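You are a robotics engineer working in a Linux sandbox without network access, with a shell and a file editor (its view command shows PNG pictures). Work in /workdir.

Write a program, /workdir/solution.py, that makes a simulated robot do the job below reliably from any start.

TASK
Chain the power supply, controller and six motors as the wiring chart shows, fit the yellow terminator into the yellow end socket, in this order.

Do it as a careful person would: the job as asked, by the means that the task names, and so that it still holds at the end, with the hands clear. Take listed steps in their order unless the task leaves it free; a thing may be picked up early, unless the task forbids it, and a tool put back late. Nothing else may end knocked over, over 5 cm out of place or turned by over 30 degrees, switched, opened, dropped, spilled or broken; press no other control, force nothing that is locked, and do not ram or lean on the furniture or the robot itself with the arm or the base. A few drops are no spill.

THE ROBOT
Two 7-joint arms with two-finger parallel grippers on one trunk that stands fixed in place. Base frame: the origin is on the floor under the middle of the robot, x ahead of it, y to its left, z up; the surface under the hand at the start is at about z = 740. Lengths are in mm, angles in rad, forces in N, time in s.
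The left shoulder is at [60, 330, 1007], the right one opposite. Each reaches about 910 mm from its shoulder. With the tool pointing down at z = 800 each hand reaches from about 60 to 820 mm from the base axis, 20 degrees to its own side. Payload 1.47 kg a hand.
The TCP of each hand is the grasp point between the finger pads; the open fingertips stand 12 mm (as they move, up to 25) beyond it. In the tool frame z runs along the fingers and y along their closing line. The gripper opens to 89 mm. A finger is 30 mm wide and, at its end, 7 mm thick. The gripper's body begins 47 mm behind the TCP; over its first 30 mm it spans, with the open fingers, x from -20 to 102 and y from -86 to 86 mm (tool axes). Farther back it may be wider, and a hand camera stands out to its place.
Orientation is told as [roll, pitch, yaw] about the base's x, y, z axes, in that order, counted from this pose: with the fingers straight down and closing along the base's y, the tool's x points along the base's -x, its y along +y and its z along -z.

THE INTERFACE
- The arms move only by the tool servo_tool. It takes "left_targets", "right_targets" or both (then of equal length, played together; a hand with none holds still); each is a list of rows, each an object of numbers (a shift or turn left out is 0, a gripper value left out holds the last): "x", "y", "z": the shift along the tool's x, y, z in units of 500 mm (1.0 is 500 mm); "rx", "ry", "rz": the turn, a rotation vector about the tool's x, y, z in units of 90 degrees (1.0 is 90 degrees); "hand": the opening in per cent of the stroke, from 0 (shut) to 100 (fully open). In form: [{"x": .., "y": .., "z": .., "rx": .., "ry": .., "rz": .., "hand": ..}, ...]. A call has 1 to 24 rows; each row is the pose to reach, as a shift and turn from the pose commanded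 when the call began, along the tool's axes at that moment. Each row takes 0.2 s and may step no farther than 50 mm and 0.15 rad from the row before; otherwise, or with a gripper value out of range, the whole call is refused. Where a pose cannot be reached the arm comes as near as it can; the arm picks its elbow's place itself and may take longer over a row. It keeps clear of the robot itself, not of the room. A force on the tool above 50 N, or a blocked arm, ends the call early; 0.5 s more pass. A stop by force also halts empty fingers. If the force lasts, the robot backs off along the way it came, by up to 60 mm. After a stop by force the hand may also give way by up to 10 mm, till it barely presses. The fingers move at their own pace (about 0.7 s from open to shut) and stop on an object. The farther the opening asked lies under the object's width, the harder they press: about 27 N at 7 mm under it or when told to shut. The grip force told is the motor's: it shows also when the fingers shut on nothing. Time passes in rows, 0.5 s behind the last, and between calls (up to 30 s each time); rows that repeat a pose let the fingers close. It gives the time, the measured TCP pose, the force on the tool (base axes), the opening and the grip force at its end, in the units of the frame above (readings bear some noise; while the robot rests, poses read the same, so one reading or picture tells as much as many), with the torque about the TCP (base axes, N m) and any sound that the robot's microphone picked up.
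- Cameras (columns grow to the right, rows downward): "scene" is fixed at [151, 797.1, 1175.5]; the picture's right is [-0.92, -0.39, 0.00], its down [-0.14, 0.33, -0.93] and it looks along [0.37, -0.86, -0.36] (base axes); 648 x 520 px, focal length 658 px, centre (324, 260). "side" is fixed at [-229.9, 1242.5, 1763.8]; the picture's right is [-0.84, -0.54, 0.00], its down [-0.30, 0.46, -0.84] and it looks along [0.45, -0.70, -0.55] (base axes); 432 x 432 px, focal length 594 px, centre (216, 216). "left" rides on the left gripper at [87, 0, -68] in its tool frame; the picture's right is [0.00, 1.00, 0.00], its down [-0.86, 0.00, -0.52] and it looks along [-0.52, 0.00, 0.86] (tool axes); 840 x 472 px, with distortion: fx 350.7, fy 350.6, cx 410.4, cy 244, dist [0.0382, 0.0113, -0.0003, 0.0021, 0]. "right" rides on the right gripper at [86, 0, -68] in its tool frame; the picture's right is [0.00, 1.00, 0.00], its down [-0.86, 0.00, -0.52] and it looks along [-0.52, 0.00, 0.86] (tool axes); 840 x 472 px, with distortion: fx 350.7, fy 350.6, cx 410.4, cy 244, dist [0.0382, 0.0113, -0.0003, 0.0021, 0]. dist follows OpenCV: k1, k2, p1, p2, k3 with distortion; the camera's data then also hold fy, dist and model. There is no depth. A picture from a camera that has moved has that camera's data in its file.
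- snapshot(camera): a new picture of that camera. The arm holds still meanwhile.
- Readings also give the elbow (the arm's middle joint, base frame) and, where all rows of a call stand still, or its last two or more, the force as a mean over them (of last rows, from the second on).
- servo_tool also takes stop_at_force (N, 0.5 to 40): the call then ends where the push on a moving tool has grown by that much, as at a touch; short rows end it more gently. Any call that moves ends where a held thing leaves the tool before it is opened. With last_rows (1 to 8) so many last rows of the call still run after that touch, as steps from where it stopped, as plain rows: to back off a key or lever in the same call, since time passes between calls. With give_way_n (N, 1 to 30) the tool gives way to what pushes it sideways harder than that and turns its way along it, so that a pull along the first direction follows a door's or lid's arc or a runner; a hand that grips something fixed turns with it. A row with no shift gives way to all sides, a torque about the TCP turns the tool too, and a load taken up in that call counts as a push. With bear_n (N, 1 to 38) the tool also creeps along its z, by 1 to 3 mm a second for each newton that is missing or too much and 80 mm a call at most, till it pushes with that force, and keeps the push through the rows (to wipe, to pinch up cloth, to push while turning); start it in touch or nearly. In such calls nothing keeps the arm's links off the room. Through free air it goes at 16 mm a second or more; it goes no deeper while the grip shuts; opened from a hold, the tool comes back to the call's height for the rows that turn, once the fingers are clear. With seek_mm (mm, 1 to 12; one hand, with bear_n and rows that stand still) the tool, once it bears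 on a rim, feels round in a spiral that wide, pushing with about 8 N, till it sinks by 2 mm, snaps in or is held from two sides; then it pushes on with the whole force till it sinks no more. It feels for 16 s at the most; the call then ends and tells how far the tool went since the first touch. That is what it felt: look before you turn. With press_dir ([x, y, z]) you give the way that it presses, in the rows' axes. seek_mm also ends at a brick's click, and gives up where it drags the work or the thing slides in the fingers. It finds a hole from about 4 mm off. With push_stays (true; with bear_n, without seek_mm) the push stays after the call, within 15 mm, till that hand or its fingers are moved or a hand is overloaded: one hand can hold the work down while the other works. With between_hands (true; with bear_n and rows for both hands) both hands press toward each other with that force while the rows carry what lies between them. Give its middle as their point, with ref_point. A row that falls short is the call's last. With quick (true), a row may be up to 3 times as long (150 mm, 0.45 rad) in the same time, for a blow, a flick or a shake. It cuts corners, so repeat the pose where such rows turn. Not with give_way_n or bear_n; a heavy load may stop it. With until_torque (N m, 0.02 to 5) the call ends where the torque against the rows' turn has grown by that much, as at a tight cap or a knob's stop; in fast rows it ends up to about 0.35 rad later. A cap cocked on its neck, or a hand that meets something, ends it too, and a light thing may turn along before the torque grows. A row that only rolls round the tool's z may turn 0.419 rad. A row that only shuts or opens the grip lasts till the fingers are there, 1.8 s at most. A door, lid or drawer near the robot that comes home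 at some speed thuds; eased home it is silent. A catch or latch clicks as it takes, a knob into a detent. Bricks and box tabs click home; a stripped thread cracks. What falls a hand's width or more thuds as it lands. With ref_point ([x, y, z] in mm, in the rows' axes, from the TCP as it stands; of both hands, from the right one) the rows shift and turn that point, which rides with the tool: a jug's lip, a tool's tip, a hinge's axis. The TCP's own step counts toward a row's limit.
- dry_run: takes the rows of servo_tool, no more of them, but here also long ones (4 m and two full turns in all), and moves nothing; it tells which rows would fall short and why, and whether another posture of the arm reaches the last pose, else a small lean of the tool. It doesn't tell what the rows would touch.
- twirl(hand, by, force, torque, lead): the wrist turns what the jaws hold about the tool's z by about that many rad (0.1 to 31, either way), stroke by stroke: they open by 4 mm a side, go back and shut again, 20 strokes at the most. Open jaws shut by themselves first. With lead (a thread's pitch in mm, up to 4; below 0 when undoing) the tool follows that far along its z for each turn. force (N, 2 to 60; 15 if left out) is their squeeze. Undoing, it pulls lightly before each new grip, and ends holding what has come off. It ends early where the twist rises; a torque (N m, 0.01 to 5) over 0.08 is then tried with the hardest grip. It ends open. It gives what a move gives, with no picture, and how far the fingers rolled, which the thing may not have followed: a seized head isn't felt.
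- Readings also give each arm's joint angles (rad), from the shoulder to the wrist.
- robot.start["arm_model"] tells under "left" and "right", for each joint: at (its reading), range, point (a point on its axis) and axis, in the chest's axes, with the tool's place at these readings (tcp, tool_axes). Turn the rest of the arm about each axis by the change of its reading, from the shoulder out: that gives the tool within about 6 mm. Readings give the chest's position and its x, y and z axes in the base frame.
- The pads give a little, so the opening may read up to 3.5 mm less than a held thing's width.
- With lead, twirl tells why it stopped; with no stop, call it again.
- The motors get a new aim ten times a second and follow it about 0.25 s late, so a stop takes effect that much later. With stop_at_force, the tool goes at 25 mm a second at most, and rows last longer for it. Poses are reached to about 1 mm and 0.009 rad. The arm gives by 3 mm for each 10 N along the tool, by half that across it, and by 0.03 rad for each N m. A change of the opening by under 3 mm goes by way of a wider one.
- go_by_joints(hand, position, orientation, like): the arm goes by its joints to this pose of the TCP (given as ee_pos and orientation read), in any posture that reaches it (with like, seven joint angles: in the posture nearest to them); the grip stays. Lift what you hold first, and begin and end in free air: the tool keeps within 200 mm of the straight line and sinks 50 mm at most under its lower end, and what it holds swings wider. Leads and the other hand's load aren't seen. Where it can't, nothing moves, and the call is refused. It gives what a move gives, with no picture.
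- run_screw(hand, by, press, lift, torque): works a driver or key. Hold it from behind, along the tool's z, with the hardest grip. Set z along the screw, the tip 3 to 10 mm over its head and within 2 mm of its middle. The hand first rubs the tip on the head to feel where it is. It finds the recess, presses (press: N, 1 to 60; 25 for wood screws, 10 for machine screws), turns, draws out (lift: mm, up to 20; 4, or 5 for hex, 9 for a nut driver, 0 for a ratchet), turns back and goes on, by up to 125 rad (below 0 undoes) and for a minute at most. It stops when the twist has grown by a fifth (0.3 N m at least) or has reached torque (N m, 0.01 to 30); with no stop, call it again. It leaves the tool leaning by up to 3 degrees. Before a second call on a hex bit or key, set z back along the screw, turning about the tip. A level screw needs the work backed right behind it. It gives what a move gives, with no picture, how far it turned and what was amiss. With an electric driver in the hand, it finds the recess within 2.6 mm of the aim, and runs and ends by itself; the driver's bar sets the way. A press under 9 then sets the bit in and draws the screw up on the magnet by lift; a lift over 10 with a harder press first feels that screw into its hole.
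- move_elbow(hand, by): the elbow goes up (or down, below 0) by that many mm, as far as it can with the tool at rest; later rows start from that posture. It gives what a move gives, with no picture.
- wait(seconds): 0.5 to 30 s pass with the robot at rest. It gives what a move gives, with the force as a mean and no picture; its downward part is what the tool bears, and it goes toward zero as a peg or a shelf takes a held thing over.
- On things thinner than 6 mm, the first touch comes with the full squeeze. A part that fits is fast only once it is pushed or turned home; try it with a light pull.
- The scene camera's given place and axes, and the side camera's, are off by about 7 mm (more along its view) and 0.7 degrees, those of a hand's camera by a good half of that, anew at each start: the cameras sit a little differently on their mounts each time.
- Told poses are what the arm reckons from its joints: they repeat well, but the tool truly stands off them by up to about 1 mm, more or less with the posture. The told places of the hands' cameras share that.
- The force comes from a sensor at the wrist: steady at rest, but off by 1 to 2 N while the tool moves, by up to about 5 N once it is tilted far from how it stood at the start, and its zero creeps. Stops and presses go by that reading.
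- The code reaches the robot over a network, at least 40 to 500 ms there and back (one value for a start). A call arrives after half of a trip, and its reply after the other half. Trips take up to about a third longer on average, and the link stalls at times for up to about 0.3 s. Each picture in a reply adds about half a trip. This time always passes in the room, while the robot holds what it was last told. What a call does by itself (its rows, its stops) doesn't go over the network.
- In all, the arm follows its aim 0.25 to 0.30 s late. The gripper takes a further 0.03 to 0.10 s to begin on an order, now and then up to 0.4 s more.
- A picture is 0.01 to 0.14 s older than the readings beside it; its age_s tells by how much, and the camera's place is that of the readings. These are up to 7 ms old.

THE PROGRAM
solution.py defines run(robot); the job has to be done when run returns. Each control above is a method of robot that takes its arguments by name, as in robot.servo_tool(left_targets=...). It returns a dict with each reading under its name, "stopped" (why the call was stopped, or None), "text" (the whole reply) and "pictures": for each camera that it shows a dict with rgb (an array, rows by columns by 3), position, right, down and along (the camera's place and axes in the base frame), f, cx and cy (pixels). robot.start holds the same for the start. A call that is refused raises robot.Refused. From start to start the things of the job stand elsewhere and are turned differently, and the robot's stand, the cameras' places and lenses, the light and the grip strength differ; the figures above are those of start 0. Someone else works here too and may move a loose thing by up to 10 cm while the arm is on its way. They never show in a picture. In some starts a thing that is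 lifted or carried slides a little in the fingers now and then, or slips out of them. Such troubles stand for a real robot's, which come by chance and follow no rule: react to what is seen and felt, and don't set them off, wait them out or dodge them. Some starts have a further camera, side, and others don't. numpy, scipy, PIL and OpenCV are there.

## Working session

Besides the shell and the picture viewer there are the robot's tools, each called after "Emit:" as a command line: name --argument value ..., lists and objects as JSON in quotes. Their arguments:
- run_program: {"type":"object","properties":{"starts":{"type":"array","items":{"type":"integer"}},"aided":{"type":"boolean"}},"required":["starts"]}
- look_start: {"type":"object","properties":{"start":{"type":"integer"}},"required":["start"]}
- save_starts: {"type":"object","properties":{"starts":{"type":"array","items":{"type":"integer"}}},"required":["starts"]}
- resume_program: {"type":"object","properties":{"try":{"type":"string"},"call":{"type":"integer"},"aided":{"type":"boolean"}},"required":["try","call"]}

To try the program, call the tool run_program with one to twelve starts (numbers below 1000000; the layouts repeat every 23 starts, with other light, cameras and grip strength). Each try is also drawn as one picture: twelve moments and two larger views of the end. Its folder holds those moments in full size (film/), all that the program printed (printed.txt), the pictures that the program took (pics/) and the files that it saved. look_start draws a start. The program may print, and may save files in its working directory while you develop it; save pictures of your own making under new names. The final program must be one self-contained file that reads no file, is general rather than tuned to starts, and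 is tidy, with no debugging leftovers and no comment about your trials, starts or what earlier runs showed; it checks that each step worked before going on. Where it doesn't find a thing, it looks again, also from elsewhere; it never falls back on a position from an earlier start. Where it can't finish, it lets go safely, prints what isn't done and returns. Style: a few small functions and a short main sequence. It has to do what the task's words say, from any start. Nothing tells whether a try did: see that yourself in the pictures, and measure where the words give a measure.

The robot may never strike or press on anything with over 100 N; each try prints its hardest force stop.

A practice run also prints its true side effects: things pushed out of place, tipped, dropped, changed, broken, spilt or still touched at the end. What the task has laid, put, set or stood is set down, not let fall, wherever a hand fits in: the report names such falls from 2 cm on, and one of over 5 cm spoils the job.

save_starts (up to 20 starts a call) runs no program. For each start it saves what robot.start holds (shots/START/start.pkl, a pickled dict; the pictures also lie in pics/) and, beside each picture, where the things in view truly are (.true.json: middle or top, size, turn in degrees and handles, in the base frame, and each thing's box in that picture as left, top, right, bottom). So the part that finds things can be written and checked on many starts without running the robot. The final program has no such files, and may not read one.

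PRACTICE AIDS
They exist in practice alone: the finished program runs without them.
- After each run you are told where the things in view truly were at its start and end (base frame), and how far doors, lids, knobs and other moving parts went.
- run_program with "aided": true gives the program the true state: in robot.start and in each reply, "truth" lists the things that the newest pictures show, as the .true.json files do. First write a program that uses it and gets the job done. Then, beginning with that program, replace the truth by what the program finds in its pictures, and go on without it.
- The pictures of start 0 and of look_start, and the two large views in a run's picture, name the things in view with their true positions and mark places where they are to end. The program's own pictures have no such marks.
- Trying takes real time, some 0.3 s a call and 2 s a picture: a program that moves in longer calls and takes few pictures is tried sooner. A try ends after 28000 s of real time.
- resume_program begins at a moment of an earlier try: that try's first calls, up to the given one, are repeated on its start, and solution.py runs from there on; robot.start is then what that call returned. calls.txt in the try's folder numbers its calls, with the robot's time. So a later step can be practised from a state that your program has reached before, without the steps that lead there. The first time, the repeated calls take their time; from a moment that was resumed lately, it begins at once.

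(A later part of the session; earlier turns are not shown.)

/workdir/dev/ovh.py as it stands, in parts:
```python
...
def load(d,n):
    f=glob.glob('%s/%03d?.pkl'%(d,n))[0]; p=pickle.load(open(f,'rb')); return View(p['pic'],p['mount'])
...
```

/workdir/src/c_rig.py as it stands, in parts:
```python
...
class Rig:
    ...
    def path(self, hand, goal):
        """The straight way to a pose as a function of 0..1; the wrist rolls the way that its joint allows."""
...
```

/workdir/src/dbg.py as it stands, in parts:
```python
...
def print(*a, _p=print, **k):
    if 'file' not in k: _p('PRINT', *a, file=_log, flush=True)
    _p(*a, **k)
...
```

Emit:
run_program --starts '[57,58,59,61,62,63,64,65,66,67,68,71]'

```text
start 57: the program ran to its end; ended at 1155 s after 570 calls; force stops 0; side effects: none; picture: runs/033_start57/film.png
truly, at the start (base frame, mm): red lead middle [478.0, 288.0, 743.0]; red plug middle [375.0, 333.0, 746.0], turned -114.0 degrees; red plug middle [579.0, 240.0, 746.0], turned -118.0 degrees; blue lead middle [444.0, 195.0, 745.0]; blue plug middle [341.0, 237.0, 746.0], turned -106.0 degrees; blue plug middle [537.0, 135.0, 746.0], turned -127.0 degrees; blue lead middle [574.0, 221.0, 743.0]; blue plug middle [464.0, 208.0, 746.0], turned -85.0 degrees; blue plug middle [684.0, 241.0, 746.0], turned -77.0 degrees; blue lead middle [497.0, 188.0, 743.0]; blue plug middle [388.0, 166.0, 746.0], turned -75.0 degrees; blue plug middle [606.0, 187.0, 746.0], turned -99.0 degrees; blue lead middle [486.0, -304.0, 745.0]; blue plug middle [376.0, -321.0, 746.0], turned -82.0 degrees; blue plug middle [596.0, -287.0, 746.0], turned -82.0 degrees; blue lead middle [454.0, -299.0, 743.0]
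truly, at the end (base frame, mm): red lead middle [498.0, 101.0, 835.0]; red plug middle [446.0, 82.0, 793.0], turned -179.0 degrees; red plug middle [537.0, 81.0, 793.0], turned -178.0 degrees; blue lead middle [501.0, -99.0, 843.0]; blue plug middle [447.0, -98.0, 794.0], turned -180.0 degrees; blue plug middle [537.0, -132.0, 794.0], turned -179.0 degrees; blue lead middle [453.0, -157.0, 855.0]; blue plug middle [447.0, -132.0, 793.0], turned -179.0 degrees; blue plug middle [447.0, -188.0, 794.0], turned 180.0 degrees; blue lead middle [493.0, -185.0, 830.0]; blue plug middle [537.0, -188.0, 793.0], turned 1.0 degrees; blue plug middle [447.0, -222.0, 794.0], turned 1.0 degrees; blue lead middle [550.0, -86.0, 835.0]; blue plug middle [537.0, -42.0, 794.0], turned 0.0 degrees; blue plug middle [537.0, -98.0, 794.0], turned 0.0 degrees; blue lead middle [492.0, -38.0, 842.0]
Done: all plugs are in.

start 58: the program ran to its end; ended at 1204 s after 603 calls; force stops 0; side effects: none; picture: runs/033_start58/film.png
truly, at the start (base frame, mm): red lead middle [495.0, 408.0, 743.0]; red plug middle [383.0, 420.0, 746.0], turned -96.0 degrees; red plug middle [607.0, 395.0, 746.0], turned -96.0 degrees; blue lead middle [465.0, 355.0, 743.0]; blue plug middle [354.0, 370.0, 746.0], turned -98.0 degrees; blue plug middle [575.0, 339.0, 746.0], turned -98.0 degrees; blue lead middle [457.0, 305.0, 743.0]; blue plug middle [349.0, 329.0, 746.0], turned -102.0 degrees; blue plug middle [566.0, 281.0, 746.0], turned -102.0 degrees; blue lead middle [374.0, 300.0, 743.0]; blue plug middle [274.0, 349.0, 746.0], turned -116.0 degrees; blue plug middle [474.0, 251.0, 746.0], turned -116.0 degrees; blue lead middle [384.0, -189.0, 743.0]; blue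 plug middle [272.0, -188.0, 746.0], turned -91.0 degrees; blue plug middle [495.0, -192.0, 746.0], turned -91.0 degrees; blue lead middle [352.0, -281.0, 743.0]
truly, at the end (base frame, mm): red lead middle [398.0, 201.0, 834.0]; red plug middle [346.0, 182.0, 793.0], turned 180.0 degrees; red plug middle [437.0, 181.0, 793.0], turned -180.0 degrees; blue lead middle [402.0, 0.0, 842.0]; blue plug middle [347.0, 2.0, 794.0], turned -179.0 degrees; blue plug middle [437.0, -32.0, 794.0], turned -179.0 degrees; blue lead middle [392.0, -84.0, 830.0]; blue plug middle [347.0, -122.0, 794.0], turned -180.0 degrees; blue plug middle [437.0, -88.0, 794.0], turned -180.0 degrees; blue lead middle [353.0, -60.0, 855.0]; blue plug middle [347.0, -32.0, 794.0], turned -179.0 degrees; blue plug middle [347.0, -88.0, 794.0], turned -179.0 degrees; blue lead middle [342.0, 123.0, 854.0]; blue plug middle [347.0, 92.0, 794.0], turned 0.0 degrees; blue plug middle [347.0, 148.0, 794.0], turned -1.0 degrees; blue lead middle [451.0, 13.0, 835.0]
Done: all plugs are in.

start 59: the program ran to its end; ended at 1184 s after 570 calls; force stops 0; side effects: none; picture: runs/033_start59/film.png
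truly, at the start (base frame, mm): red lead middle [596.0, 429.0, 743.0]; red plug middle [483.0, 437.0, 746.0], turned -94.0 degrees; red plug middle [708.0, 420.0, 746.0], turned -94.0 degrees; blue lead middle [653.0, 338.0, 743.0]; blue plug middle [542.0, 335.0, 746.0], turned -89.0 degrees; blue plug middle [765.0, 340.0, 746.0], turned -89.0 degrees; blue lead middle [574.0, 357.0, 743.0]; blue plug middle [463.0, 345.0, 746.0], turned -84.0 degrees; blue plug middle [685.0, 367.0, 746.0], turned -84.0 degrees; blue lead middle [487.0, 253.0, 743.0]; blue plug middle [375.0, 255.0, 746.0], turned -91.0 degrees; blue plug middle [598.0, 250.0, 746.0], turned -91.0 degrees; blue lead middle [626.0, -204.0, 743.0]; blue plug middle [519.0, -171.0, 746.0], turned -107.0 degrees; blue plug middle [732.0, -236.0, 746.0], turned -107.0 degrees; blue lead middle [660.0, -273.0, 743.0]
truly, at the end (base frame, mm): red lead middle [549.0, 201.0, 835.0]; red plug middle [497.0, 182.0, 793.0], turned -179.0 degrees; red plug middle [587.0, 181.0, 793.0], turned -179.0 degrees; blue lead middle [503.0, -56.0, 854.0]; blue plug middle [497.0, -32.0, 794.0], turned -178.0 degrees; blue plug middle [497.0, -88.0, 794.0], turned -180.0 degrees; blue lead middle [552.0, 0.0, 843.0]; blue plug middle [498.0, 2.0, 794.0], turned -180.0 degrees; blue plug middle [587.0, -32.0, 793.0], turned -180.0 degrees; blue lead middle [543.0, -84.0, 830.0]; blue plug middle [497.0, -122.0, 794.0], turned -179.0 degrees; blue plug middle [587.0, -88.0, 793.0], turned -179.0 degrees; blue lead middle [600.0, 13.0, 835.0]; blue plug middle [587.0, 58.0, 793.0], turned 0.0 degrees; blue plug middle [587.0, 2.0, 794.0], turned 0.0 degrees; blue lead middle [541.0, 60.0, 841.0]
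Done: all plugs are in.

start 61: the program ran to its end; ended at 1316 s after 653 calls; force stops 0; side effects: none; picture: runs/033_start61/film.png
truly, at the start (base frame, mm): red lead middle [477.0, 302.0, 743.0]; red plug middle [371.0, 266.0, 746.0], turned -72.0 degrees; red plug middle [584.0, 336.0, 746.0], turned -72.0 degrees; blue lead middle [337.0, 227.0, 743.0]; blue plug middle [226.0, 216.0, 746.0], turned -84.0 degrees; blue plug middle [448.0, 237.0, 746.0], turned -84.0 degrees; blue lead middle [431.0, 180.0, 743.0]; blue plug middle [321.0, 160.0, 746.0], turned -80.0 degrees; blue plug middle [541.0, 199.0, 746.0], turned -80.0 degrees; blue lead middle [511.0, 143.0, 743.0]; blue plug middle [404.0, 113.0, 746.0], turned -74.0 degrees; blue plug middle [618.0, 173.0, 746.0], turned -74.0 degrees; blue lead middle [506.0, -373.0, 743.0]; blue plug middle [401.0, -337.0, 746.0], turned -109.0 degrees; blue plug middle [612.0, -409.0, 746.0], turned -109.0 degrees; blue lead middle [451.0, -436.0, 743.0]
truly, at the end (base frame, mm): red lead middle [397.0, 51.0, 835.0]; red plug middle [346.0, 32.0, 793.0], turned -180.0 degrees; red plug middle [437.0, 31.0, 793.0], turned -179.0 degrees; blue lead middle [351.0, -209.0, 855.0]; blue plug middle [347.0, -239.0, 794.0], turned 1.0 degrees; blue plug middle [347.0, -182.0, 793.0], turned 0.0 degrees; blue lead middle [399.0, -148.0, 844.0]; blue plug middle [347.0, -148.0, 794.0], turned -179.0 degrees; blue plug middle [437.0, -181.0, 794.0], turned -180.0 degrees; blue lead middle [394.0, -234.0, 830.0]; blue plug middle [437.0, -239.0, 794.0], turned 1.0 degrees; blue plug middle [347.0, -272.0, 794.0], turned 0.0 degrees; blue lead middle [448.0, -137.0, 836.0]; blue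 plug middle [438.0, -92.0, 794.0], turned 0.0 degrees; blue plug middle [437.0, -148.0, 794.0], turned 1.0 degrees; blue lead middle [391.0, -88.0, 841.0]
Setback in terminate: the plug slipped out of the right hand
Done: all plugs are in.

start 62: the program ran to its end; ended at 1230 s after 584 calls; force stops 0; side effects: none; picture: runs/033_start62/film.png
truly, at the start (base frame, mm): red lead middle [416.0, 338.0, 743.0]; red plug middle [305.0, 322.0, 746.0], turned -82.0 degrees; red plug middle [528.0, 353.0, 746.0], turned -82.0 degrees; blue lead middle [541.0, 292.0, 743.0]; blue plug middle [430.0, 306.0, 746.0], turned -97.0 degrees; blue plug middle [652.0, 277.0, 746.0], turned -97.0 degrees; blue lead middle [410.0, 210.0, 743.0]; blue plug middle [315.0, 153.0, 746.0], turned -59.0 degrees; blue plug middle [506.0, 268.0, 746.0], turned -59.0 degrees; blue lead middle [491.0, 200.0, 743.0]; blue plug middle [385.0, 233.0, 746.0], turned -108.0 degrees; blue plug middle [597.0, 167.0, 746.0], turned -107.0 degrees; blue lead middle [405.0, -232.0, 743.0]; blue plug middle [294.0, -239.0, 746.0], turned -87.0 degrees; blue plug middle [517.0, -227.0, 746.0], turned -87.0 degrees; blue lead middle [534.0, -323.0, 743.0]
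truly, at the end (base frame, mm): red lead middle [448.0, 150.0, 834.0]; red plug middle [396.0, 132.0, 793.0], turned -180.0 degrees; red plug middle [487.0, 131.0, 793.0], turned -179.0 degrees; blue lead middle [451.0, -48.0, 842.0]; blue plug middle [397.0, -48.0, 793.0], turned -179.0 degrees; blue plug middle [487.0, -81.0, 794.0], turned 180.0 degrees; blue lead middle [443.0, -135.0, 831.0]; blue plug middle [487.0, -138.0, 794.0], turned 1.0 degrees; blue plug middle [397.0, -172.0, 794.0], turned 1.0 degrees; blue lead middle [402.0, -106.0, 855.0]; blue plug middle [397.0, -82.0, 794.0], turned -179.0 degrees; blue plug middle [397.0, -137.0, 794.0], turned -179.0 degrees; blue lead middle [394.0, 74.0, 855.0]; blue plug middle [397.0, 43.0, 794.0], turned 0.0 degrees; blue plug middle [397.0, 98.0, 794.0], turned 0.0 degrees; blue lead middle [500.0, -34.0, 836.0]
Done: all plugs are in.

start 63: the program ran to its end; ended at 1508 s after 622 calls; force stops 0; side effects: none; picture: runs/033_start63/film.png
truly, at the start (base frame, mm): red lead middle [685.0, 307.0, 743.0]; red plug middle [584.0, 358.0, 746.0], turned -117.0 degrees; red plug middle [785.0, 256.0, 746.0], turned -117.0 degrees; blue lead middle [606.0, 258.0, 743.0]; blue plug middle [495.0, 253.0, 746.0], turned -87.0 degrees; blue plug middle [717.0, 264.0, 746.0], turned -87.0 degrees; blue lead middle [605.0, 223.0, 743.0]; blue plug middle [494.0, 217.0, 746.0], turned -87.0 degrees; blue plug middle [717.0, 228.0, 746.0], turned -87.0 degrees; blue lead middle [656.0, 167.0, 743.0]; blue plug middle [546.0, 149.0, 746.0], turned -81.0 degrees; blue plug middle [766.0, 185.0, 746.0], turned -81.0 degrees; blue lead middle [720.0, -300.0, 743.0]; blue plug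 middle [610.0, -319.0, 746.0], turned -79.0 degrees; blue plug middle [831.0, -284.0, 746.0], turned -81.0 degrees; blue lead middle [595.0, -296.0, 747.0]
truly, at the end (base frame, mm): red lead middle [648.0, 101.0, 835.0]; red plug middle [596.0, 82.0, 793.0], turned -179.0 degrees; red plug middle [687.0, 81.0, 793.0], turned -178.0 degrees; blue lead middle [602.0, -157.0, 855.0]; blue plug middle [597.0, -132.0, 794.0], turned -179.0 degrees; blue plug middle [597.0, -188.0, 794.0], turned 179.0 degrees; blue lead middle [651.0, -101.0, 844.0]; blue plug middle [597.0, -98.0, 794.0], turned -179.0 degrees; blue plug middle [687.0, -132.0, 794.0], turned -179.0 degrees; blue lead middle [643.0, -185.0, 829.0]; blue plug middle [597.0, -222.0, 794.0], turned -179.0 degrees; blue plug middle [687.0, -188.0, 794.0], turned -180.0 degrees; blue lead middle [698.0, -87.0, 836.0]; blue plug middle [687.0, -42.0, 794.0], turned 0.0 degrees; blue plug middle [686.0, -98.0, 794.0], turned 1.0 degrees; blue lead middle [599.0, 19.0, 855.0]
Setback in wire: a move fell short
Done: all plugs are in.

start 64: the program ran to its end; ended at 1251 s after 598 calls; force stops 0; side effects: none; picture: runs/033_start64/film.png
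truly, at the start (base frame, mm): red lead middle [430.0, 411.0, 743.0]; red plug middle [318.0, 402.0, 746.0], turned -86.0 degrees; red plug middle [542.0, 419.0, 746.0], turned -86.0 degrees; blue lead middle [387.0, 333.0, 743.0]; blue plug middle [277.0, 314.0, 746.0], turned -81.0 degrees; blue plug middle [497.0, 350.0, 746.0], turned -82.0 degrees; blue lead middle [503.0, 314.0, 743.0]; blue plug middle [391.0, 305.0, 746.0], turned -82.0 degrees; blue plug middle [614.0, 310.0, 746.0], turned -95.0 degrees; blue lead middle [400.0, 270.0, 743.0]; blue plug middle [289.0, 266.0, 746.0], turned -88.0 degrees; blue plug middle [512.0, 273.0, 746.0], turned -88.0 degrees; blue lead middle [446.0, -169.0, 743.0]; blue plug middle [335.0, -162.0, 746.0], turned -94.0 degrees; blue plug middle [558.0, -177.0, 746.0], turned -94.0 degrees; blue lead middle [471.0, -266.0, 743.0]
truly, at the end (base frame, mm): red lead middle [447.0, 200.0, 835.0]; red plug middle [396.0, 182.0, 793.0], turned 180.0 degrees; red plug middle [487.0, 181.0, 793.0], turned -179.0 degrees; blue lead middle [400.0, -58.0, 855.0]; blue plug middle [397.0, -88.0, 794.0], turned 1.0 degrees; blue plug middle [397.0, -32.0, 794.0], turned 0.0 degrees; blue lead middle [449.0, 3.0, 844.0]; blue plug middle [397.0, 2.0, 794.0], turned 179.0 degrees; blue plug middle [487.0, -31.0, 794.0], turned -178.0 degrees; blue lead middle [444.0, -85.0, 831.0]; blue plug middle [487.0, -88.0, 794.0], turned 2.0 degrees; blue plug middle [397.0, -122.0, 794.0], turned 1.0 degrees; blue lead middle [391.0, 123.0, 855.0]; blue plug middle [397.0, 93.0, 794.0], turned 1.0 degrees; blue plug middle [397.0, 148.0, 794.0], turned 0.0 degrees; blue lead middle [442.0, 58.0, 840.0]
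Done: all plugs are in.

start 65: the program ran to its end; ended at 1408 s after 675 calls; force stops 0; side effects: none; picture: runs/033_start65/film.png
truly, at the start (base frame, mm): red lead middle [403.0, 491.0, 743.0]; red plug middle [298.0, 450.0, 746.0], turned -69.0 degrees; red plug middle [508.0, 532.0, 746.0], turned -69.0 degrees; blue lead middle [535.0, 435.0, 743.0]; blue plug middle [428.0, 407.0, 746.0], turned -75.0 degrees; blue plug middle [643.0, 463.0, 746.0], turned -75.0 degrees; blue lead middle [477.0, 391.0, 743.0]; blue plug middle [367.0, 369.0, 746.0], turned -79.0 degrees; blue plug middle [586.0, 411.0, 746.0], turned -79.0 degrees; blue lead middle [400.0, 340.0, 743.0]; blue plug middle [291.0, 364.0, 746.0], turned -102.0 degrees; blue plug middle [508.0, 316.0, 746.0], turned -102.0 degrees; blue lead middle [396.0, -155.0, 745.0]; blue plug middle [284.0, -150.0, 746.0], turned -94.0 degrees; blue plug middle [507.0, -153.0, 747.0], turned -85.0 degrees; blue lead middle [502.0, -174.0, 743.0]
truly, at the end (base frame, mm): red lead middle [449.0, 252.0, 831.0]; red plug middle [397.0, 232.0, 793.0], turned -179.0 degrees; red plug middle [487.0, 231.0, 793.0], turned -179.0 degrees; blue lead middle [448.0, 56.0, 841.0]; blue plug middle [397.0, 52.0, 794.0], turned -180.0 degrees; blue plug middle [487.0, 19.0, 794.0], turned -180.0 degrees; blue lead middle [406.0, -5.0, 854.0]; blue plug middle [397.0, 18.0, 794.0], turned -180.0 degrees; blue plug middle [397.0, -37.0, 794.0], turned -179.0 degrees; blue lead middle [443.0, -35.0, 830.0]; blue plug middle [397.0, -72.0, 794.0], turned -179.0 degrees; blue plug middle [487.0, -38.0, 794.0], turned -178.0 degrees; blue lead middle [391.0, 172.0, 855.0]; blue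 plug middle [397.0, 142.0, 794.0], turned 1.0 degrees; blue plug middle [397.0, 198.0, 794.0], turned 0.0 degrees; blue lead middle [498.0, 64.0, 836.0]
Setback in wire: a move fell short
Setback in wire: a move fell short
Setback in wire: the plug slipped out of the left hand
Done: all plugs are in.

start 66: the program ran to its end; ended at 1219 s after 586 calls; force stops 0; side effects: none; picture: runs/033_start66/film.png
truly, at the start (base frame, mm): red lead middle [535.0, 466.0, 743.0]; red plug middle [428.0, 500.0, 746.0], turned -108.0 degrees; red plug middle [642.0, 431.0, 746.0], turned -108.0 degrees; blue lead middle [623.0, 391.0, 743.0]; blue plug middle [516.0, 362.0, 746.0], turned -75.0 degrees; blue plug middle [731.0, 419.0, 746.0], turned -75.0 degrees; blue lead middle [544.0, 341.0, 743.0]; blue plug middle [433.0, 336.0, 746.0], turned -87.0 degrees; blue plug middle [656.0, 346.0, 746.0], turned -87.0 degrees; blue lead middle [452.0, 281.0, 743.0]; blue plug middle [341.0, 286.0, 746.0], turned -93.0 degrees; blue plug middle [563.0, 275.0, 746.0], turned -93.0 degrees; blue lead middle [569.0, -209.0, 743.0]; blue plug middle [457.0, -204.0, 746.0], turned -93.0 degrees; blue plug middle [680.0, -218.0, 746.0], turned -95.0 degrees; blue lead middle [590.0, -284.0, 743.0]
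truly, at the end (base frame, mm): red lead middle [498.0, 201.0, 833.0]; red plug middle [446.0, 182.0, 793.0], turned -179.0 degrees; red plug middle [537.0, 181.0, 793.0], turned -179.0 degrees; blue lead middle [453.0, -57.0, 854.0]; blue plug middle [447.0, -32.0, 794.0], turned -180.0 degrees; blue plug middle [447.0, -88.0, 793.0], turned -180.0 degrees; blue lead middle [502.0, -1.0, 842.0]; blue plug middle [447.0, 2.0, 794.0], turned -179.0 degrees; blue plug middle [537.0, -32.0, 794.0], turned -179.0 degrees; blue lead middle [493.0, -85.0, 829.0]; blue plug middle [447.0, -122.0, 794.0], turned -180.0 degrees; blue plug middle [537.0, -88.0, 794.0], turned -179.0 degrees; blue lead middle [491.0, 60.0, 841.0]; blue plug middle [537.0, 92.0, 794.0], turned 1.0 degrees; blue plug middle [447.0, 58.0, 794.0], turned 0.0 degrees; blue lead middle [550.0, 13.0, 835.0]
Setback in terminate: the right fingers shut to 0.0 mm, which is not a plug
Done: all plugs are in.

start 67: the program ran to its end; ended at 1630 s after 654 calls; force stops 0; side effects: none; picture: runs/033_start67/film.png
truly, at the start (base frame, mm): red lead middle [493.0, 459.0, 743.0]; red plug middle [388.0, 419.0, 746.0], turned -69.0 degrees; red plug middle [598.0, 499.0, 746.0], turned -69.0 degrees; blue lead middle [538.0, 382.0, 743.0]; blue plug middle [427.0, 381.0, 746.0], turned -90.0 degrees; blue plug middle [650.0, 382.0, 746.0], turned -90.0 degrees; blue lead middle [560.0, 332.0, 743.0]; blue plug middle [449.0, 324.0, 746.0], turned -86.0 degrees; blue plug middle [671.0, 339.0, 746.0], turned -86.0 degrees; blue lead middle [586.0, 250.0, 743.0]; blue plug middle [475.0, 250.0, 746.0], turned -91.0 degrees; blue plug middle [698.0, 248.0, 746.0],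 turned -91.0 degrees; blue lead middle [650.0, -236.0, 743.0]; blue plug middle [552.0, -181.0, 746.0], turned -120.0 degrees; blue plug middle [746.0, -292.0, 746.0], turned -120.0 degrees; blue lead middle [682.0, -190.0, 744.0]
truly, at the end (base frame, mm): red lead middle [548.0, 202.0, 833.0]; red plug middle [496.0, 182.0, 793.0], turned 180.0 degrees; red plug middle [587.0, 181.0, 793.0], turned -179.0 degrees; blue lead middle [551.0, 2.0, 839.0]; blue plug middle [497.0, 2.0, 794.0], turned -179.0 degrees; blue plug middle [587.0, -32.0, 794.0], turned -179.0 degrees; blue lead middle [504.0, -56.0, 854.0]; blue plug middle [497.0, -32.0, 794.0], turned -180.0 degrees; blue plug middle [497.0, -88.0, 794.0], turned -178.0 degrees; blue lead middle [544.0, -85.0, 829.0]; blue plug middle [587.0, -88.0, 794.0], turned 0.0 degrees; blue plug middle [497.0, -122.0, 793.0], turned 2.0 degrees; blue lead middle [540.0, 59.0, 840.0]; blue plug middle [587.0, 92.0, 794.0], turned 0.0 degrees; blue plug middle [497.0, 58.0, 794.0], turned 1.0 degrees; blue lead middle [578.0, 38.0, 849.0]
Setback in wire: the plug slipped out of the right hand
Setback in wire: the plug slipped out of the left hand
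Setback in wire: the plug slipped out of the left hand
Done: all plugs are in.

start 68: the program ran to its end; ended at 1291 s after 578 calls; force stops 0; side effects: none; picture: runs/033_start68/film.png
truly, at the start (base frame, mm): red lead middle [515.0, 329.0, 744.0]; red plug middle [419.0, 389.0, 746.0], turned -123.0 degrees; red plug middle [610.0, 269.0, 746.0], turned -123.0 degrees; blue lead middle [423.0, 366.0, 743.0]; blue plug middle [312.0, 360.0, 746.0], turned -87.0 degrees; blue plug middle [535.0, 371.0, 746.0], turned -87.0 degrees; blue lead middle [483.0, 264.0, 743.0]; blue plug middle [383.0, 313.0, 746.0], turned -116.0 degrees; blue plug middle [583.0, 215.0, 746.0], turned -116.0 degrees; blue lead middle [577.0, 297.0, 743.0]; blue plug middle [465.0, 289.0, 746.0], turned -86.0 degrees; blue plug middle [688.0, 305.0, 746.0], turned -86.0 degrees; blue lead middle [410.0, -203.0, 743.0]; blue plug middle [299.0, -186.0, 746.0], turned -99.0 degrees; blue plug middle [520.0, -221.0, 746.0], turned -99.0 degrees; blue lead middle [525.0, -280.0, 743.0]
truly, at the end (base frame, mm): red lead middle [449.0, 202.0, 832.0]; red plug middle [396.0, 182.0, 793.0], turned -180.0 degrees; red plug middle [487.0, 181.0, 793.0], turned -180.0 degrees; blue lead middle [452.0, -1.0, 844.0]; blue plug middle [398.0, 2.0, 794.0], turned 179.0 degrees; blue plug middle [487.0, -32.0, 794.0], turned -179.0 degrees; blue lead middle [402.0, -56.0, 855.0]; blue plug middle [397.0, -32.0, 794.0], turned -179.0 degrees; blue plug middle [397.0, -88.0, 794.0], turned -179.0 degrees; blue lead middle [442.0, -83.0, 829.0]; blue plug middle [397.0, -122.0, 793.0], turned -180.0 degrees; blue plug middle [487.0, -88.0, 794.0], turned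 -180.0 degrees; blue lead middle [392.0, 119.0, 855.0]; blue plug middle [397.0, 91.0, 794.0], turned 1.0 degrees; blue plug middle [397.0, 148.0, 794.0], turned -1.0 degrees; blue lead middle [499.0, 14.0, 834.0]
Done: all plugs are in.

start 71: the program ran to its end; ended at 1267 s after 605 calls; force stops 0; side effects: none; picture: runs/033_start71/film.png
truly, at the start (base frame, mm): red lead middle [571.0, 428.0, 743.0]; red plug middle [458.0, 429.0, 746.0], turned -91.0 degrees; red plug middle [683.0, 427.0, 746.0], turned -91.0 degrees; blue lead middle [495.0, 383.0, 743.0]; blue plug middle [384.0, 386.0, 746.0], turned -92.0 degrees; blue plug middle [607.0, 379.0, 746.0], turned -92.0 degrees; blue lead middle [393.0, 340.0, 743.0]; blue plug middle [281.0, 349.0, 746.0], turned -95.0 degrees; blue plug middle [504.0, 330.0, 746.0], turned -95.0 degrees; blue lead middle [395.0, 252.0, 743.0]; blue plug middle [284.0, 246.0, 746.0], turned -87.0 degrees; blue plug middle [506.0, 257.0, 746.0], turned -87.0 degrees; blue lead middle [400.0, -212.0, 743.0]; blue plug middle [288.0, -221.0, 746.0], turned -85.0 degrees; blue plug middle [511.0, -203.0, 746.0], turned -85.0 degrees; blue lead middle [473.0, -299.0, 743.0]
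truly, at the end (base frame, mm): red lead middle [448.0, 201.0, 833.0]; red plug middle [396.0, 182.0, 793.0], turned -180.0 degrees; red plug middle [487.0, 181.0, 793.0], turned -179.0 degrees; blue lead middle [452.0, -1.0, 843.0]; blue plug middle [397.0, 2.0, 794.0], turned -179.0 degrees; blue plug middle [487.0, -33.0, 794.0], turned -180.0 degrees; blue lead middle [400.0, -57.0, 855.0]; blue plug middle [397.0, -88.0, 794.0], turned 0.0 degrees; blue plug middle [397.0, -32.0, 794.0], turned -1.0 degrees; blue lead middle [443.0, -85.0, 830.0]; blue plug middle [487.0, -88.0, 794.0], turned 0.0 degrees; blue plug middle [397.0, -122.0, 794.0], turned 1.0 degrees; blue lead middle [389.0, 122.0, 854.0]; blue plug middle [397.0, 92.0, 794.0], turned 1.0 degrees; blue plug middle [396.0, 148.0, 794.0], turned -1.0 degrees; blue lead middle [441.0, 61.0, 842.0]
Done: all plugs are in.
```

```bash
cd /workdir; cat dev/mont.py; ls runs/033_start57 runs/033_start57/film; ls runs/033_start57/pics | tail -6; cat runs/033_start57/printed.txt; F=""; for s in 57 58 59 61 62 63 64 65 66 67 68 71; do F="$F $(ls runs/033_start$s/pics/*right*.png runs/033_start$s/pics/*right*.jpg 2>/dev/null | tail -1)"; done; echo $F
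```

```text
import sys,pickle,cv2,numpy as np,glob,os
# mont.py out cols scale files...
out,cols,sc=sys.argv[1],int(sys.argv[2]),float(sys.argv[3])
ims=[]
for f in sys.argv[4:]:
    crop=None
    if ':' in f: f,c=f.split(':'); crop=list(map(int,c.split(',')))
    if f.endswith('.pkl'): im=pickle.load(open(f,'rb'))['pic']['rgb'][...,::-1]
    else: im=cv2.imread(f)
    if crop: im=im[crop[1]:crop[3],crop[0]:crop[2]]
    im=cv2.resize(np.ascontiguousarray(im),None,fx=sc,fy=sc,interpolation=cv2.INTER_AREA if sc<1 else cv2.INTER_CUBIC)
    cv2.putText(im,os.path.basename(f)[:-4],(4,16),0,0.55,(255,0,255),2); ims.append(im)
H=max(i.shape[0] for i in ims); W=max(i.shape[1] for i in ims)
R=(len(ims)+cols-1)//cols
o=np.zeros((R*H,cols*W,3),np.uint8)
for k,i in enumerate(ims): o[k//cols*H:k//cols*H+i.shape[0],k%cols*W:k%cols*W+i.shape[1]]=i
cv2.imwrite('/workdir/v/'+out+'.png',o)
runs/033_start57:
calls.txt
film
film.png
pics
printed.txt
solution.py

runs/033_start57/film:
00_0s.png
01_46s.png
02_88s.png
03_133s.png
04_186s.png
05_265s.png
06_375s.png
07_529s.png
08_731s.png
09_858s.png
10_1005s.png
11_1155s.png
612_right.json
612_right.png
621_right.json
621_right.png
623_right.json
623_right.png
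Done: all plugs are in.
runs/033_start57/pics/623_right.png runs/033_start58/pics/658_right.png runs/033_start59/pics/623_right.png runs/033_start61/pics/709_right.png runs/033_start62/pics/639_right.png runs/033_start63/pics/682_right.png runs/033_start64/pics/653_right.png runs/033_start65/pics/733_right.png runs/033_start66/pics/640_right.png runs/033_start67/pics/717_right.png runs/033_start68/pics/634_right.png runs/033_start71/pics/661_right.png
```

```bash
cd /workdir; F=""; for s in 57 58 59 61 62 63 64 65 66 67 68 71; do F="$F $(ls runs/033_start$s/pics/*right*.png | tail -1):200,90,640,330"; done; python3 dev/mont.py end33 3 1.4 $F
```

```text
(no output)
```

View /workdir/v/end33.png

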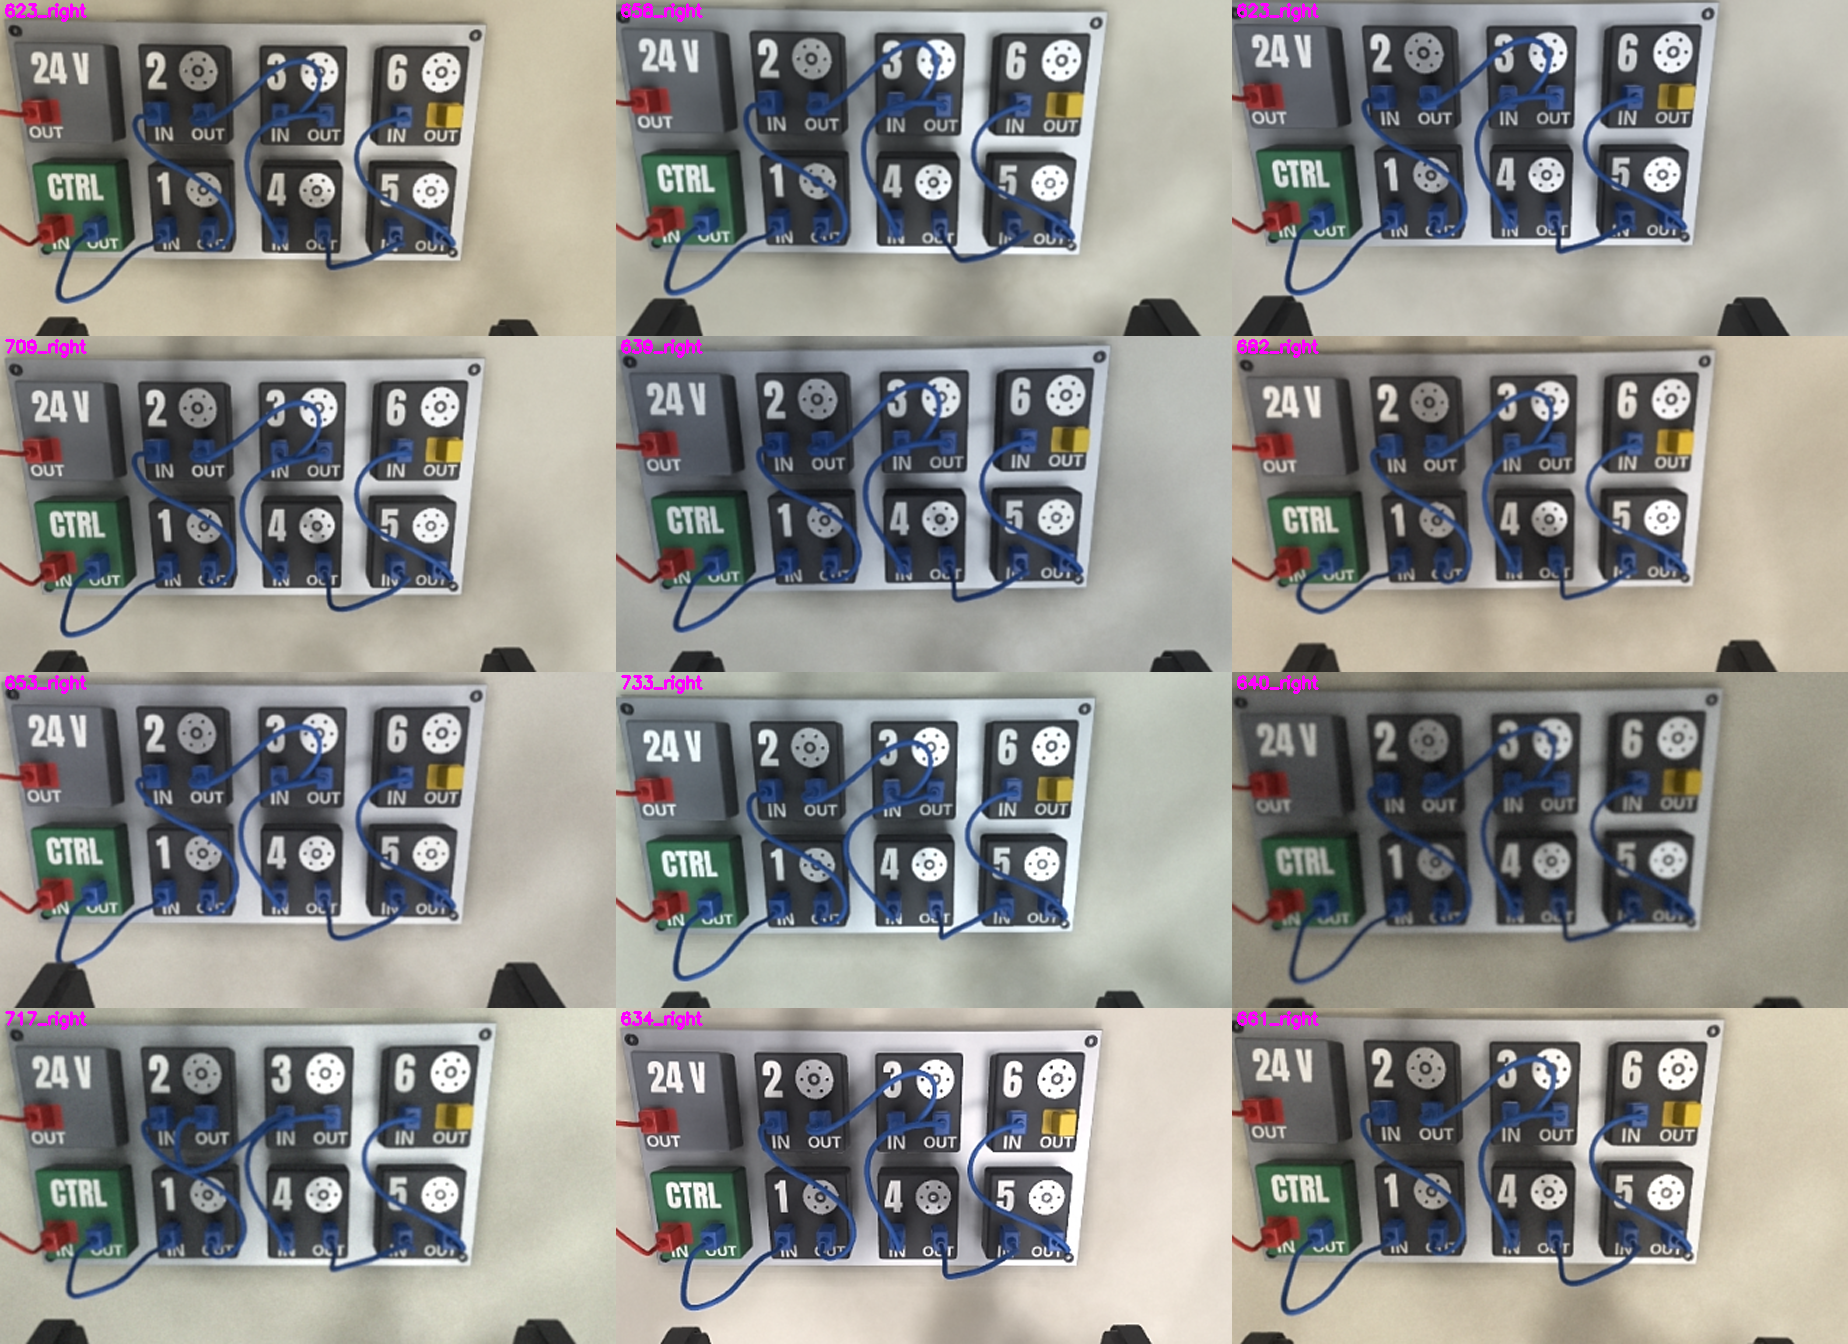

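```bash
cd /workdir/runs; head -c 700 033_start65/calls.txt; echo; for s in 61 63 65 66 67; do echo == $s; grep -ci 'thud' 033_start$s/calls.txt; grep -i 'short\|reach\|stopp\|left the' 033_start$s/calls.txt | cut -c1-160 | head -5; done; grep -c 'a move fell short' 032*/printed.txt 028*/printed.txt | grep -v ':0'
```

```text
1 1.6 s servo_tool
2 6.1 s servo_tool
3 10.6 s servo_tool
4 14.4 s servo_tool
5 14.5 s snapshot
6 17.7 s servo_tool
7 17.8 s snapshot
8 22.6 s servo_tool
9 22.7 s snapshot
10 26.6 s servo_tool
11 26.8 s snapshot
12 30.9 s servo_tool
13 35.0 s servo_tool
14 39.6 s servo_tool
15 39.7 s snapshot
16 44.5 s servo_tool
17 44.6 s snapshot
18 49.4 s servo_tool
19 49.5 s snapshot
20 54.2 s servo_tool
21 55.6 s move_elbow
22 58.5 s servo_tool
23 58.6 s snapshot
24 61.2 s servo_tool
25 63.2 s servo_tool
26 63.5 s snapshot
27 65.2 s servo_tool
28 66.6 s servo_tool
29 67.7 s servo_tool
30 68.7 s servo_tool
31 73.6 s servo_tool
32 79.0 s servo_tool
33 80.1 s move_elbow
34 84.8 s servo_tool
35 86.1 s move_
== 61
0
== 63
0
== 65
0
== 66
0
== 67
0
028_start3/printed.txt:11
```

View /workdir/runs/033_start65/film.png

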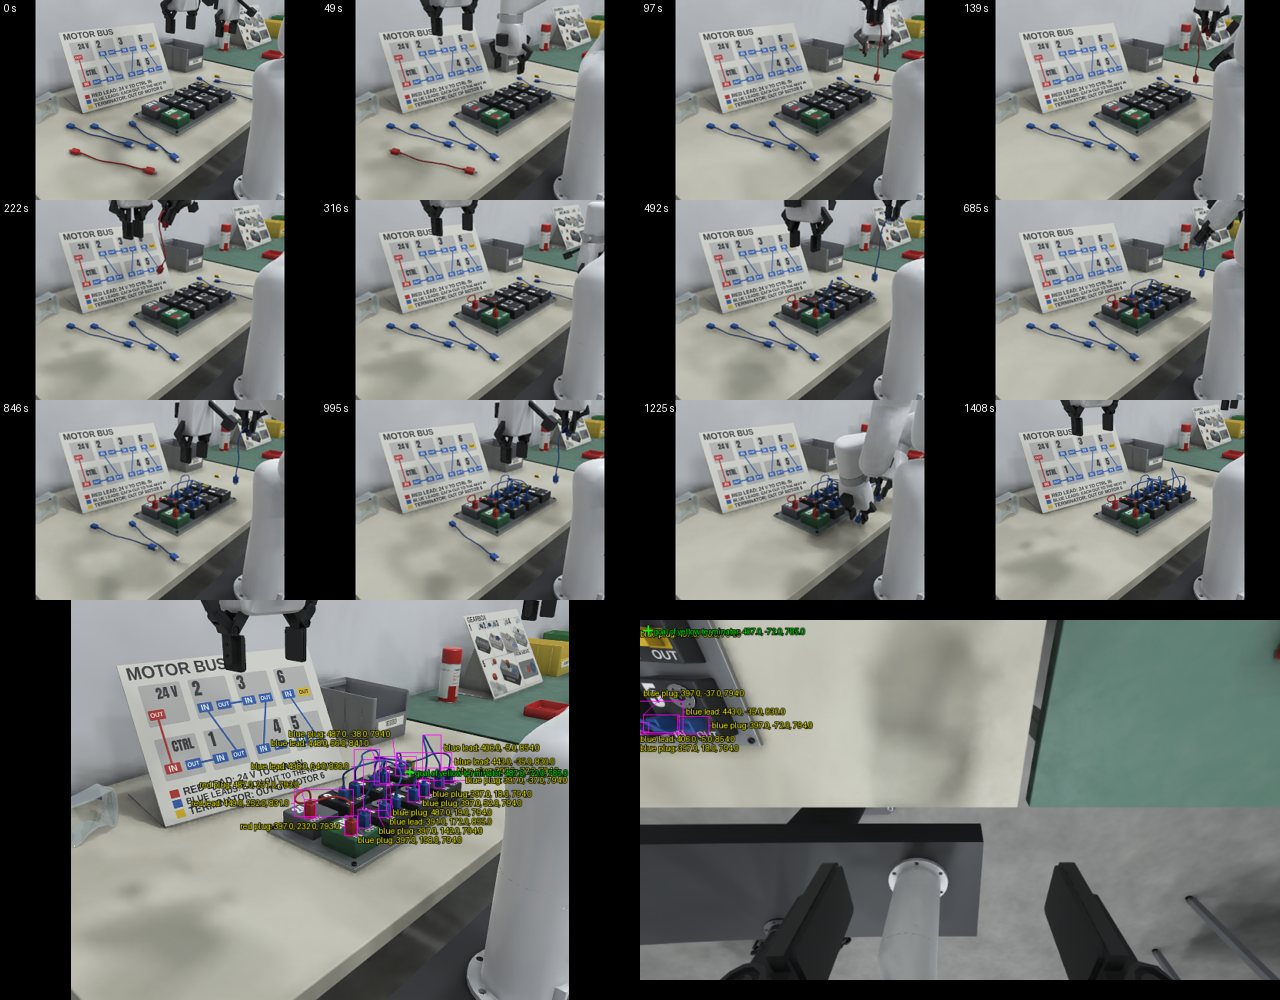

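```bash
cd /workdir/runs; cat > ../dev/seq.py <<'E'
import sys,json,glob,os
d=sys.argv[1]; lo,hi=(int(sys.argv[2]),int(sys.argv[3])) if len(sys.argv)>2 else (0,9999)
pics={int(os.path.basename(f).split('_')[0]):f for f in glob.glob(d+'/pics/*.json')}
out=[];last=0
for l in open(d+'/calls.txt'):
    p=l.split()
    if not p or not p[0].isdigit(): continue
    n=int(p[0]); t=float(p[1]); c=p[3]
    if lo<=n<=hi:
        if c=='snapshot' and n in pics:
            j=json.load(open(pics[n])); out.append('[%d%s %s]'%(n,pics[n].split('_')[-1][0],','.join('%.0f'%v for v in j['position'])))
        else: out.append({'servo_tool':'s','go_by_joints':'G','move_elbow':'E'}.get(c,c)+('%.0f'%(t-last) if len(sys.argv)>2 else ''))
    last=t
print(' '.join(out).replace(' s','s').replace(' E','E'))
E
python3 ../dev/seq.py 033_start65 | cut -c1-4200; echo; python3 ../dev/seq.py 033_start63 | cut -c1-4000
```

```text
sssssnapshots [7l 586,-0,1188]s [9l 517,179,978]ssnapshotssssnapshotssnapshotssnapshotsEssnapshotsssnapshotssssssEsEsEsnapshotssnapshotssnapshotsssssnapshotsssssssssEsnapshotsEsnapshotssnapshotsssssnapshotsssssnapshotssssss Gs [82l 119,25,962]ssssnapshotssssEsEs GssssssssssssEsnapshotsEsnapshotssnapshotsssssnapshotsssssnapshotssssss GssnapshotssssssE Gs [143l 120,25,963]ssnapshotssnapshotsEssnapshotsssssssssEsnapshotsE [165l 262,232,882]ssnapshotsssssnapshotssssssssssEsnapshotssnapshotssnapshotsssssnapshotsssssnapshotssssss GssnapshotssssssE Gssnapshotssnapshots [221l 187,70,1033]sssnapshotssssssEsssE [236r 397,8,862]sEsnapshotssnapshotssss [246l 257,198,859]sssssssssEsE [259r 516,43,1163]s [261r 464,-240,1164]ssnapshotsssssnapshotsssssnapshotssssss GssnapshotssssssE GssnapshotssnapshotssnapshotsssnapshotsssssssssEsnapshotsEsnapshotssnapshotsssssnapshotsssssssssEsEsnapshotssnapshots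 [337r 455,113,1162]ssss [342r 467,-240,1163]sssssnapshotssssss Gssnapshotssssss Gssnapshots [367l 191,43,911]ssnapshotssnapshotsssnapshotssssssEsEsEsnapshotssnapshots [390r 314,-93,889]ssss [395r 488,-26,862]sssssssssEsnapshotsEsnapshotssnapshotsssssnapshotssss [421l 464,404,1163]ssssss GssnapshotssssssE Gssnapshotssnapshotssnapshots [446r 312,-102,900]sssnapshotssssssEssEsnapshotssnapshotssnapshotsssssnapshotsssssssssEsnapshotsE [483l 257,51,858]ssnapshotsssssnapshotssss [495r 515,43,1163]ssssss GsssssE GsssssssssEssE [523r 309,-102,898]sEsnapshotssnapshotsssssnapshotssss [538l 119,80,963]ssssss Gssnapshotssssss GssnapshotssnapshotssnapshotssnapshotsssnapshotssssssEssEsnapshotssnapshotssnapshotsssssnapshotsssssssssEsnapshotsEsnapshotssnapshotsssssnapshotsssssnapshotssssss Gs [620l 463,403,1163]ssssss Gssnapshotssnapshotssnapshotss [636r 373,-160,964]ssssssssssssnapshotsssssssssssssnapshotssssss Gs [670r 489,-172,860]ssnapshots Gs

sEssssnapshots [8l 587,1,1186]s [10l 715,42,979]sE [13l 597,-205,978]sss [17l 516,-98,978]ssnapshotssnapshotsEssnapshotsssnapshotsssssssssnapshots [39l 642,329,904]ssnapshotsssssnapshotssssssssssnapshotssnapshotssnapshotsssssnapshotsssssnapshotssssss Gs [79l 316,80,962]ssssss Gssnapshotssnapshotssnapshotsssnapshotssssssssssnapshotssnapshotssnapshotsssss [115r 652,-38,1162]sE [118r 713,-109,1163]sEsnapshotsssssnapshotsssssssssssssnapshotssnapshotssnapshotsssssnapshots [150l 222,78,1014]ssnapshotssssssnapshotssnapshotssnapshotssEsssnapshotsssEsss [176r 570,-162,963]ssssss Gssnapshotssssss Gssnapshots [196l 476,-92,1113]s [198r 570,-162,963]sssnapshotssssssssssnapshotssnapshots [215r 596,-145,860]sssssnapshotsssssssssssnapshotssnapshots [235r 652,-39,1162]sssssnapshotsssssnapshotssssss Gs [254r 504,51,1159]ssssss Gs [263l 383,39,911]ssnapshotssnapshotsssnapshotsssssssss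 [280r 615,-131,963]ssnapshotssnapshotsssssnapshotssssssssss [300l 453,-42,856]ssnapshotssnapshotsssssnapshotssss [314r 661,-392,1161]ssssss Gssnapshotssssss Gs [332l 316,25,963]ssnapshotssnapshotssnapshotsssnapshotsssssssssnapshotssnapshotssnapshotssss [359r 506,-101,889]ssssssssssnapshotssnapshots [373l 544,-98,856]sssssnapshotssss [383r 652,-38,1163]ssssss Gs [392l 558,223,903]ssssss Gssnapshotssnapshotssnapshotssnapshotsssnapshotsssssssssnapshotssnapshotssnapshotsssssnapshotssssssssssnapshotssnapshotssnapshotsssssnapshotsssssnapshotssssss Gssnapshotssssss Gssnapshotssnapshots [474l 506,-2,1159]s [476r 570,-163,964]ssnapshotssnapshotssnapshots [484r 510,-108,909]ssnapshotssnapshot Gss Gsssnapshotssnapshotssnapshotssnapshotssnapshotssnapshotssnapshots [509r 596,-324,861]ssnapshot Gsssnapshotsssssssssnapshotssnapshots [528r 652,-38,1163]sssssnapshotssssssssssnapshotsE [546r 791,-72,1163]ssnapshotsssssnapshotssss [558l 663,252,1162]ssssss Gssnapshotssssss Gssnapshotssnapshotssnapshotsssnapshotssssssssssssnapshotsssssssssssssnapshotssssss Gssnapshots [619r 686,-325,860]s Gs
```

```bash
cd /workdir/runs; python3 - <<'E'
s=open('../dev/seq.py').read()
s=s.replace("pics={int(os.path.basename(f).split('_')[0]):f for f in glob.glob(d+'/pics/*.json')}","fs=sorted(f for f in glob.glob(d+'/pics/*.json') if not os.path.basename(f).startswith('000'))\nns=[int(l.split()[0]) for l in open(d+'/calls.txt') if 'snapshot' in l]\nassert len(fs)==len(ns),(len(fs),len(ns))\npics=dict(zip(ns,fs))")
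open('../dev/seq.py','w').write(s)
E
python3 ../dev/seq.py 033_start65 25 135; echo; python3 ../dev/seq.py 033_start65 215 265; echo;  python3 ../dev/seq.py 033_start63 470 530; ls 033_start65/pics | head -8
```

```text
s2 [26l 377,479,897]s2s1s1s1s5s5E1s5E1s5E1 [38l 307,-1,1160]s3 [40r 373,-162,962]s2 [42r 417,-130,962]s7s2s1s2 [47r 296,-101,907]s2s2s1s1s2s3s4s3s5E1 [58r 310,-111,1117]s3E1 [61l 119,80,963]s2 [63l 119,25,962]s4s2s1s2 [68l 187,29,911]s3s2s2s2 [73r 488,95,850]s2s4s1s2s2s3 G4s2 [82l 254,232,853]s1s1s2 [86l 253,231,853]s1s1s1s2E2s1E1s3 G5s1s5s2s2s1s2s2s11s2s4s4s4E1 [109r 309,-111,1118]s3E1 [112l 120,80,963]s2 [114l 120,25,963]s7s2s1s2 [119l 175,31,872]s3s2s2s2 [124r 488,96,858]s2s4s1s2s2s3 G4s2 [133l 262,232,882]s2s3

G4s5 [217r 455,112,1162]s2 [219r 516,43,1163]s3 [221r 464,-240,1164]s3s2 [224r 400,-286,892]s2s1s1s2s5s4E1s4s4s4E1 [236r 308,52,1161]s3E2 [239l 119,80,965]s2 [241l 119,25,962]s5s2s1s1 [246l 189,44,914]s2s2s1s1s1s3s4s2s4E1s4E1 [259l 187,69,1034]s3 [261r 373,-162,963]s2 [263r 418,-130,962]s5s2

[470r 652,-38,1163]s2 [472r 712,-108,1162]s4 [474r 661,-392,1162]s4 [476l 664,252,1162]s4 [478r 581,-69,1163]s7 [480r 811,-392,1162]s4 [482l 814,252,1161]s4 [484r 692,-539,1161]s3 [486l 694,401,1161]s5 [488r 791,-72,1163] G6s4s1 G3s1s4 [495l 574,25,1161]s6 [497r 661,-391,1163]s3 [499l 663,252,1162]s4 [501r 582,-70,1162]s7 [503r 810,-393,1164]s4 [505l 813,253,1162]s4 [507r 690,-538,1164]s3 [509l 694,402,1162]s5 [511r 791,-72,1162] G5s4s2 [515l 611,160,903]s2s2s1s1s14s4s4s5 [524l 506,-2,1159]s4 [526r 570,-163,963]s2 [528r 615,-130,963]s6s2
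000_left.json
000_left.png
000_right.json
000_right.png
000_scene.json
000_scene.png
000_side.json
000_side.png
```

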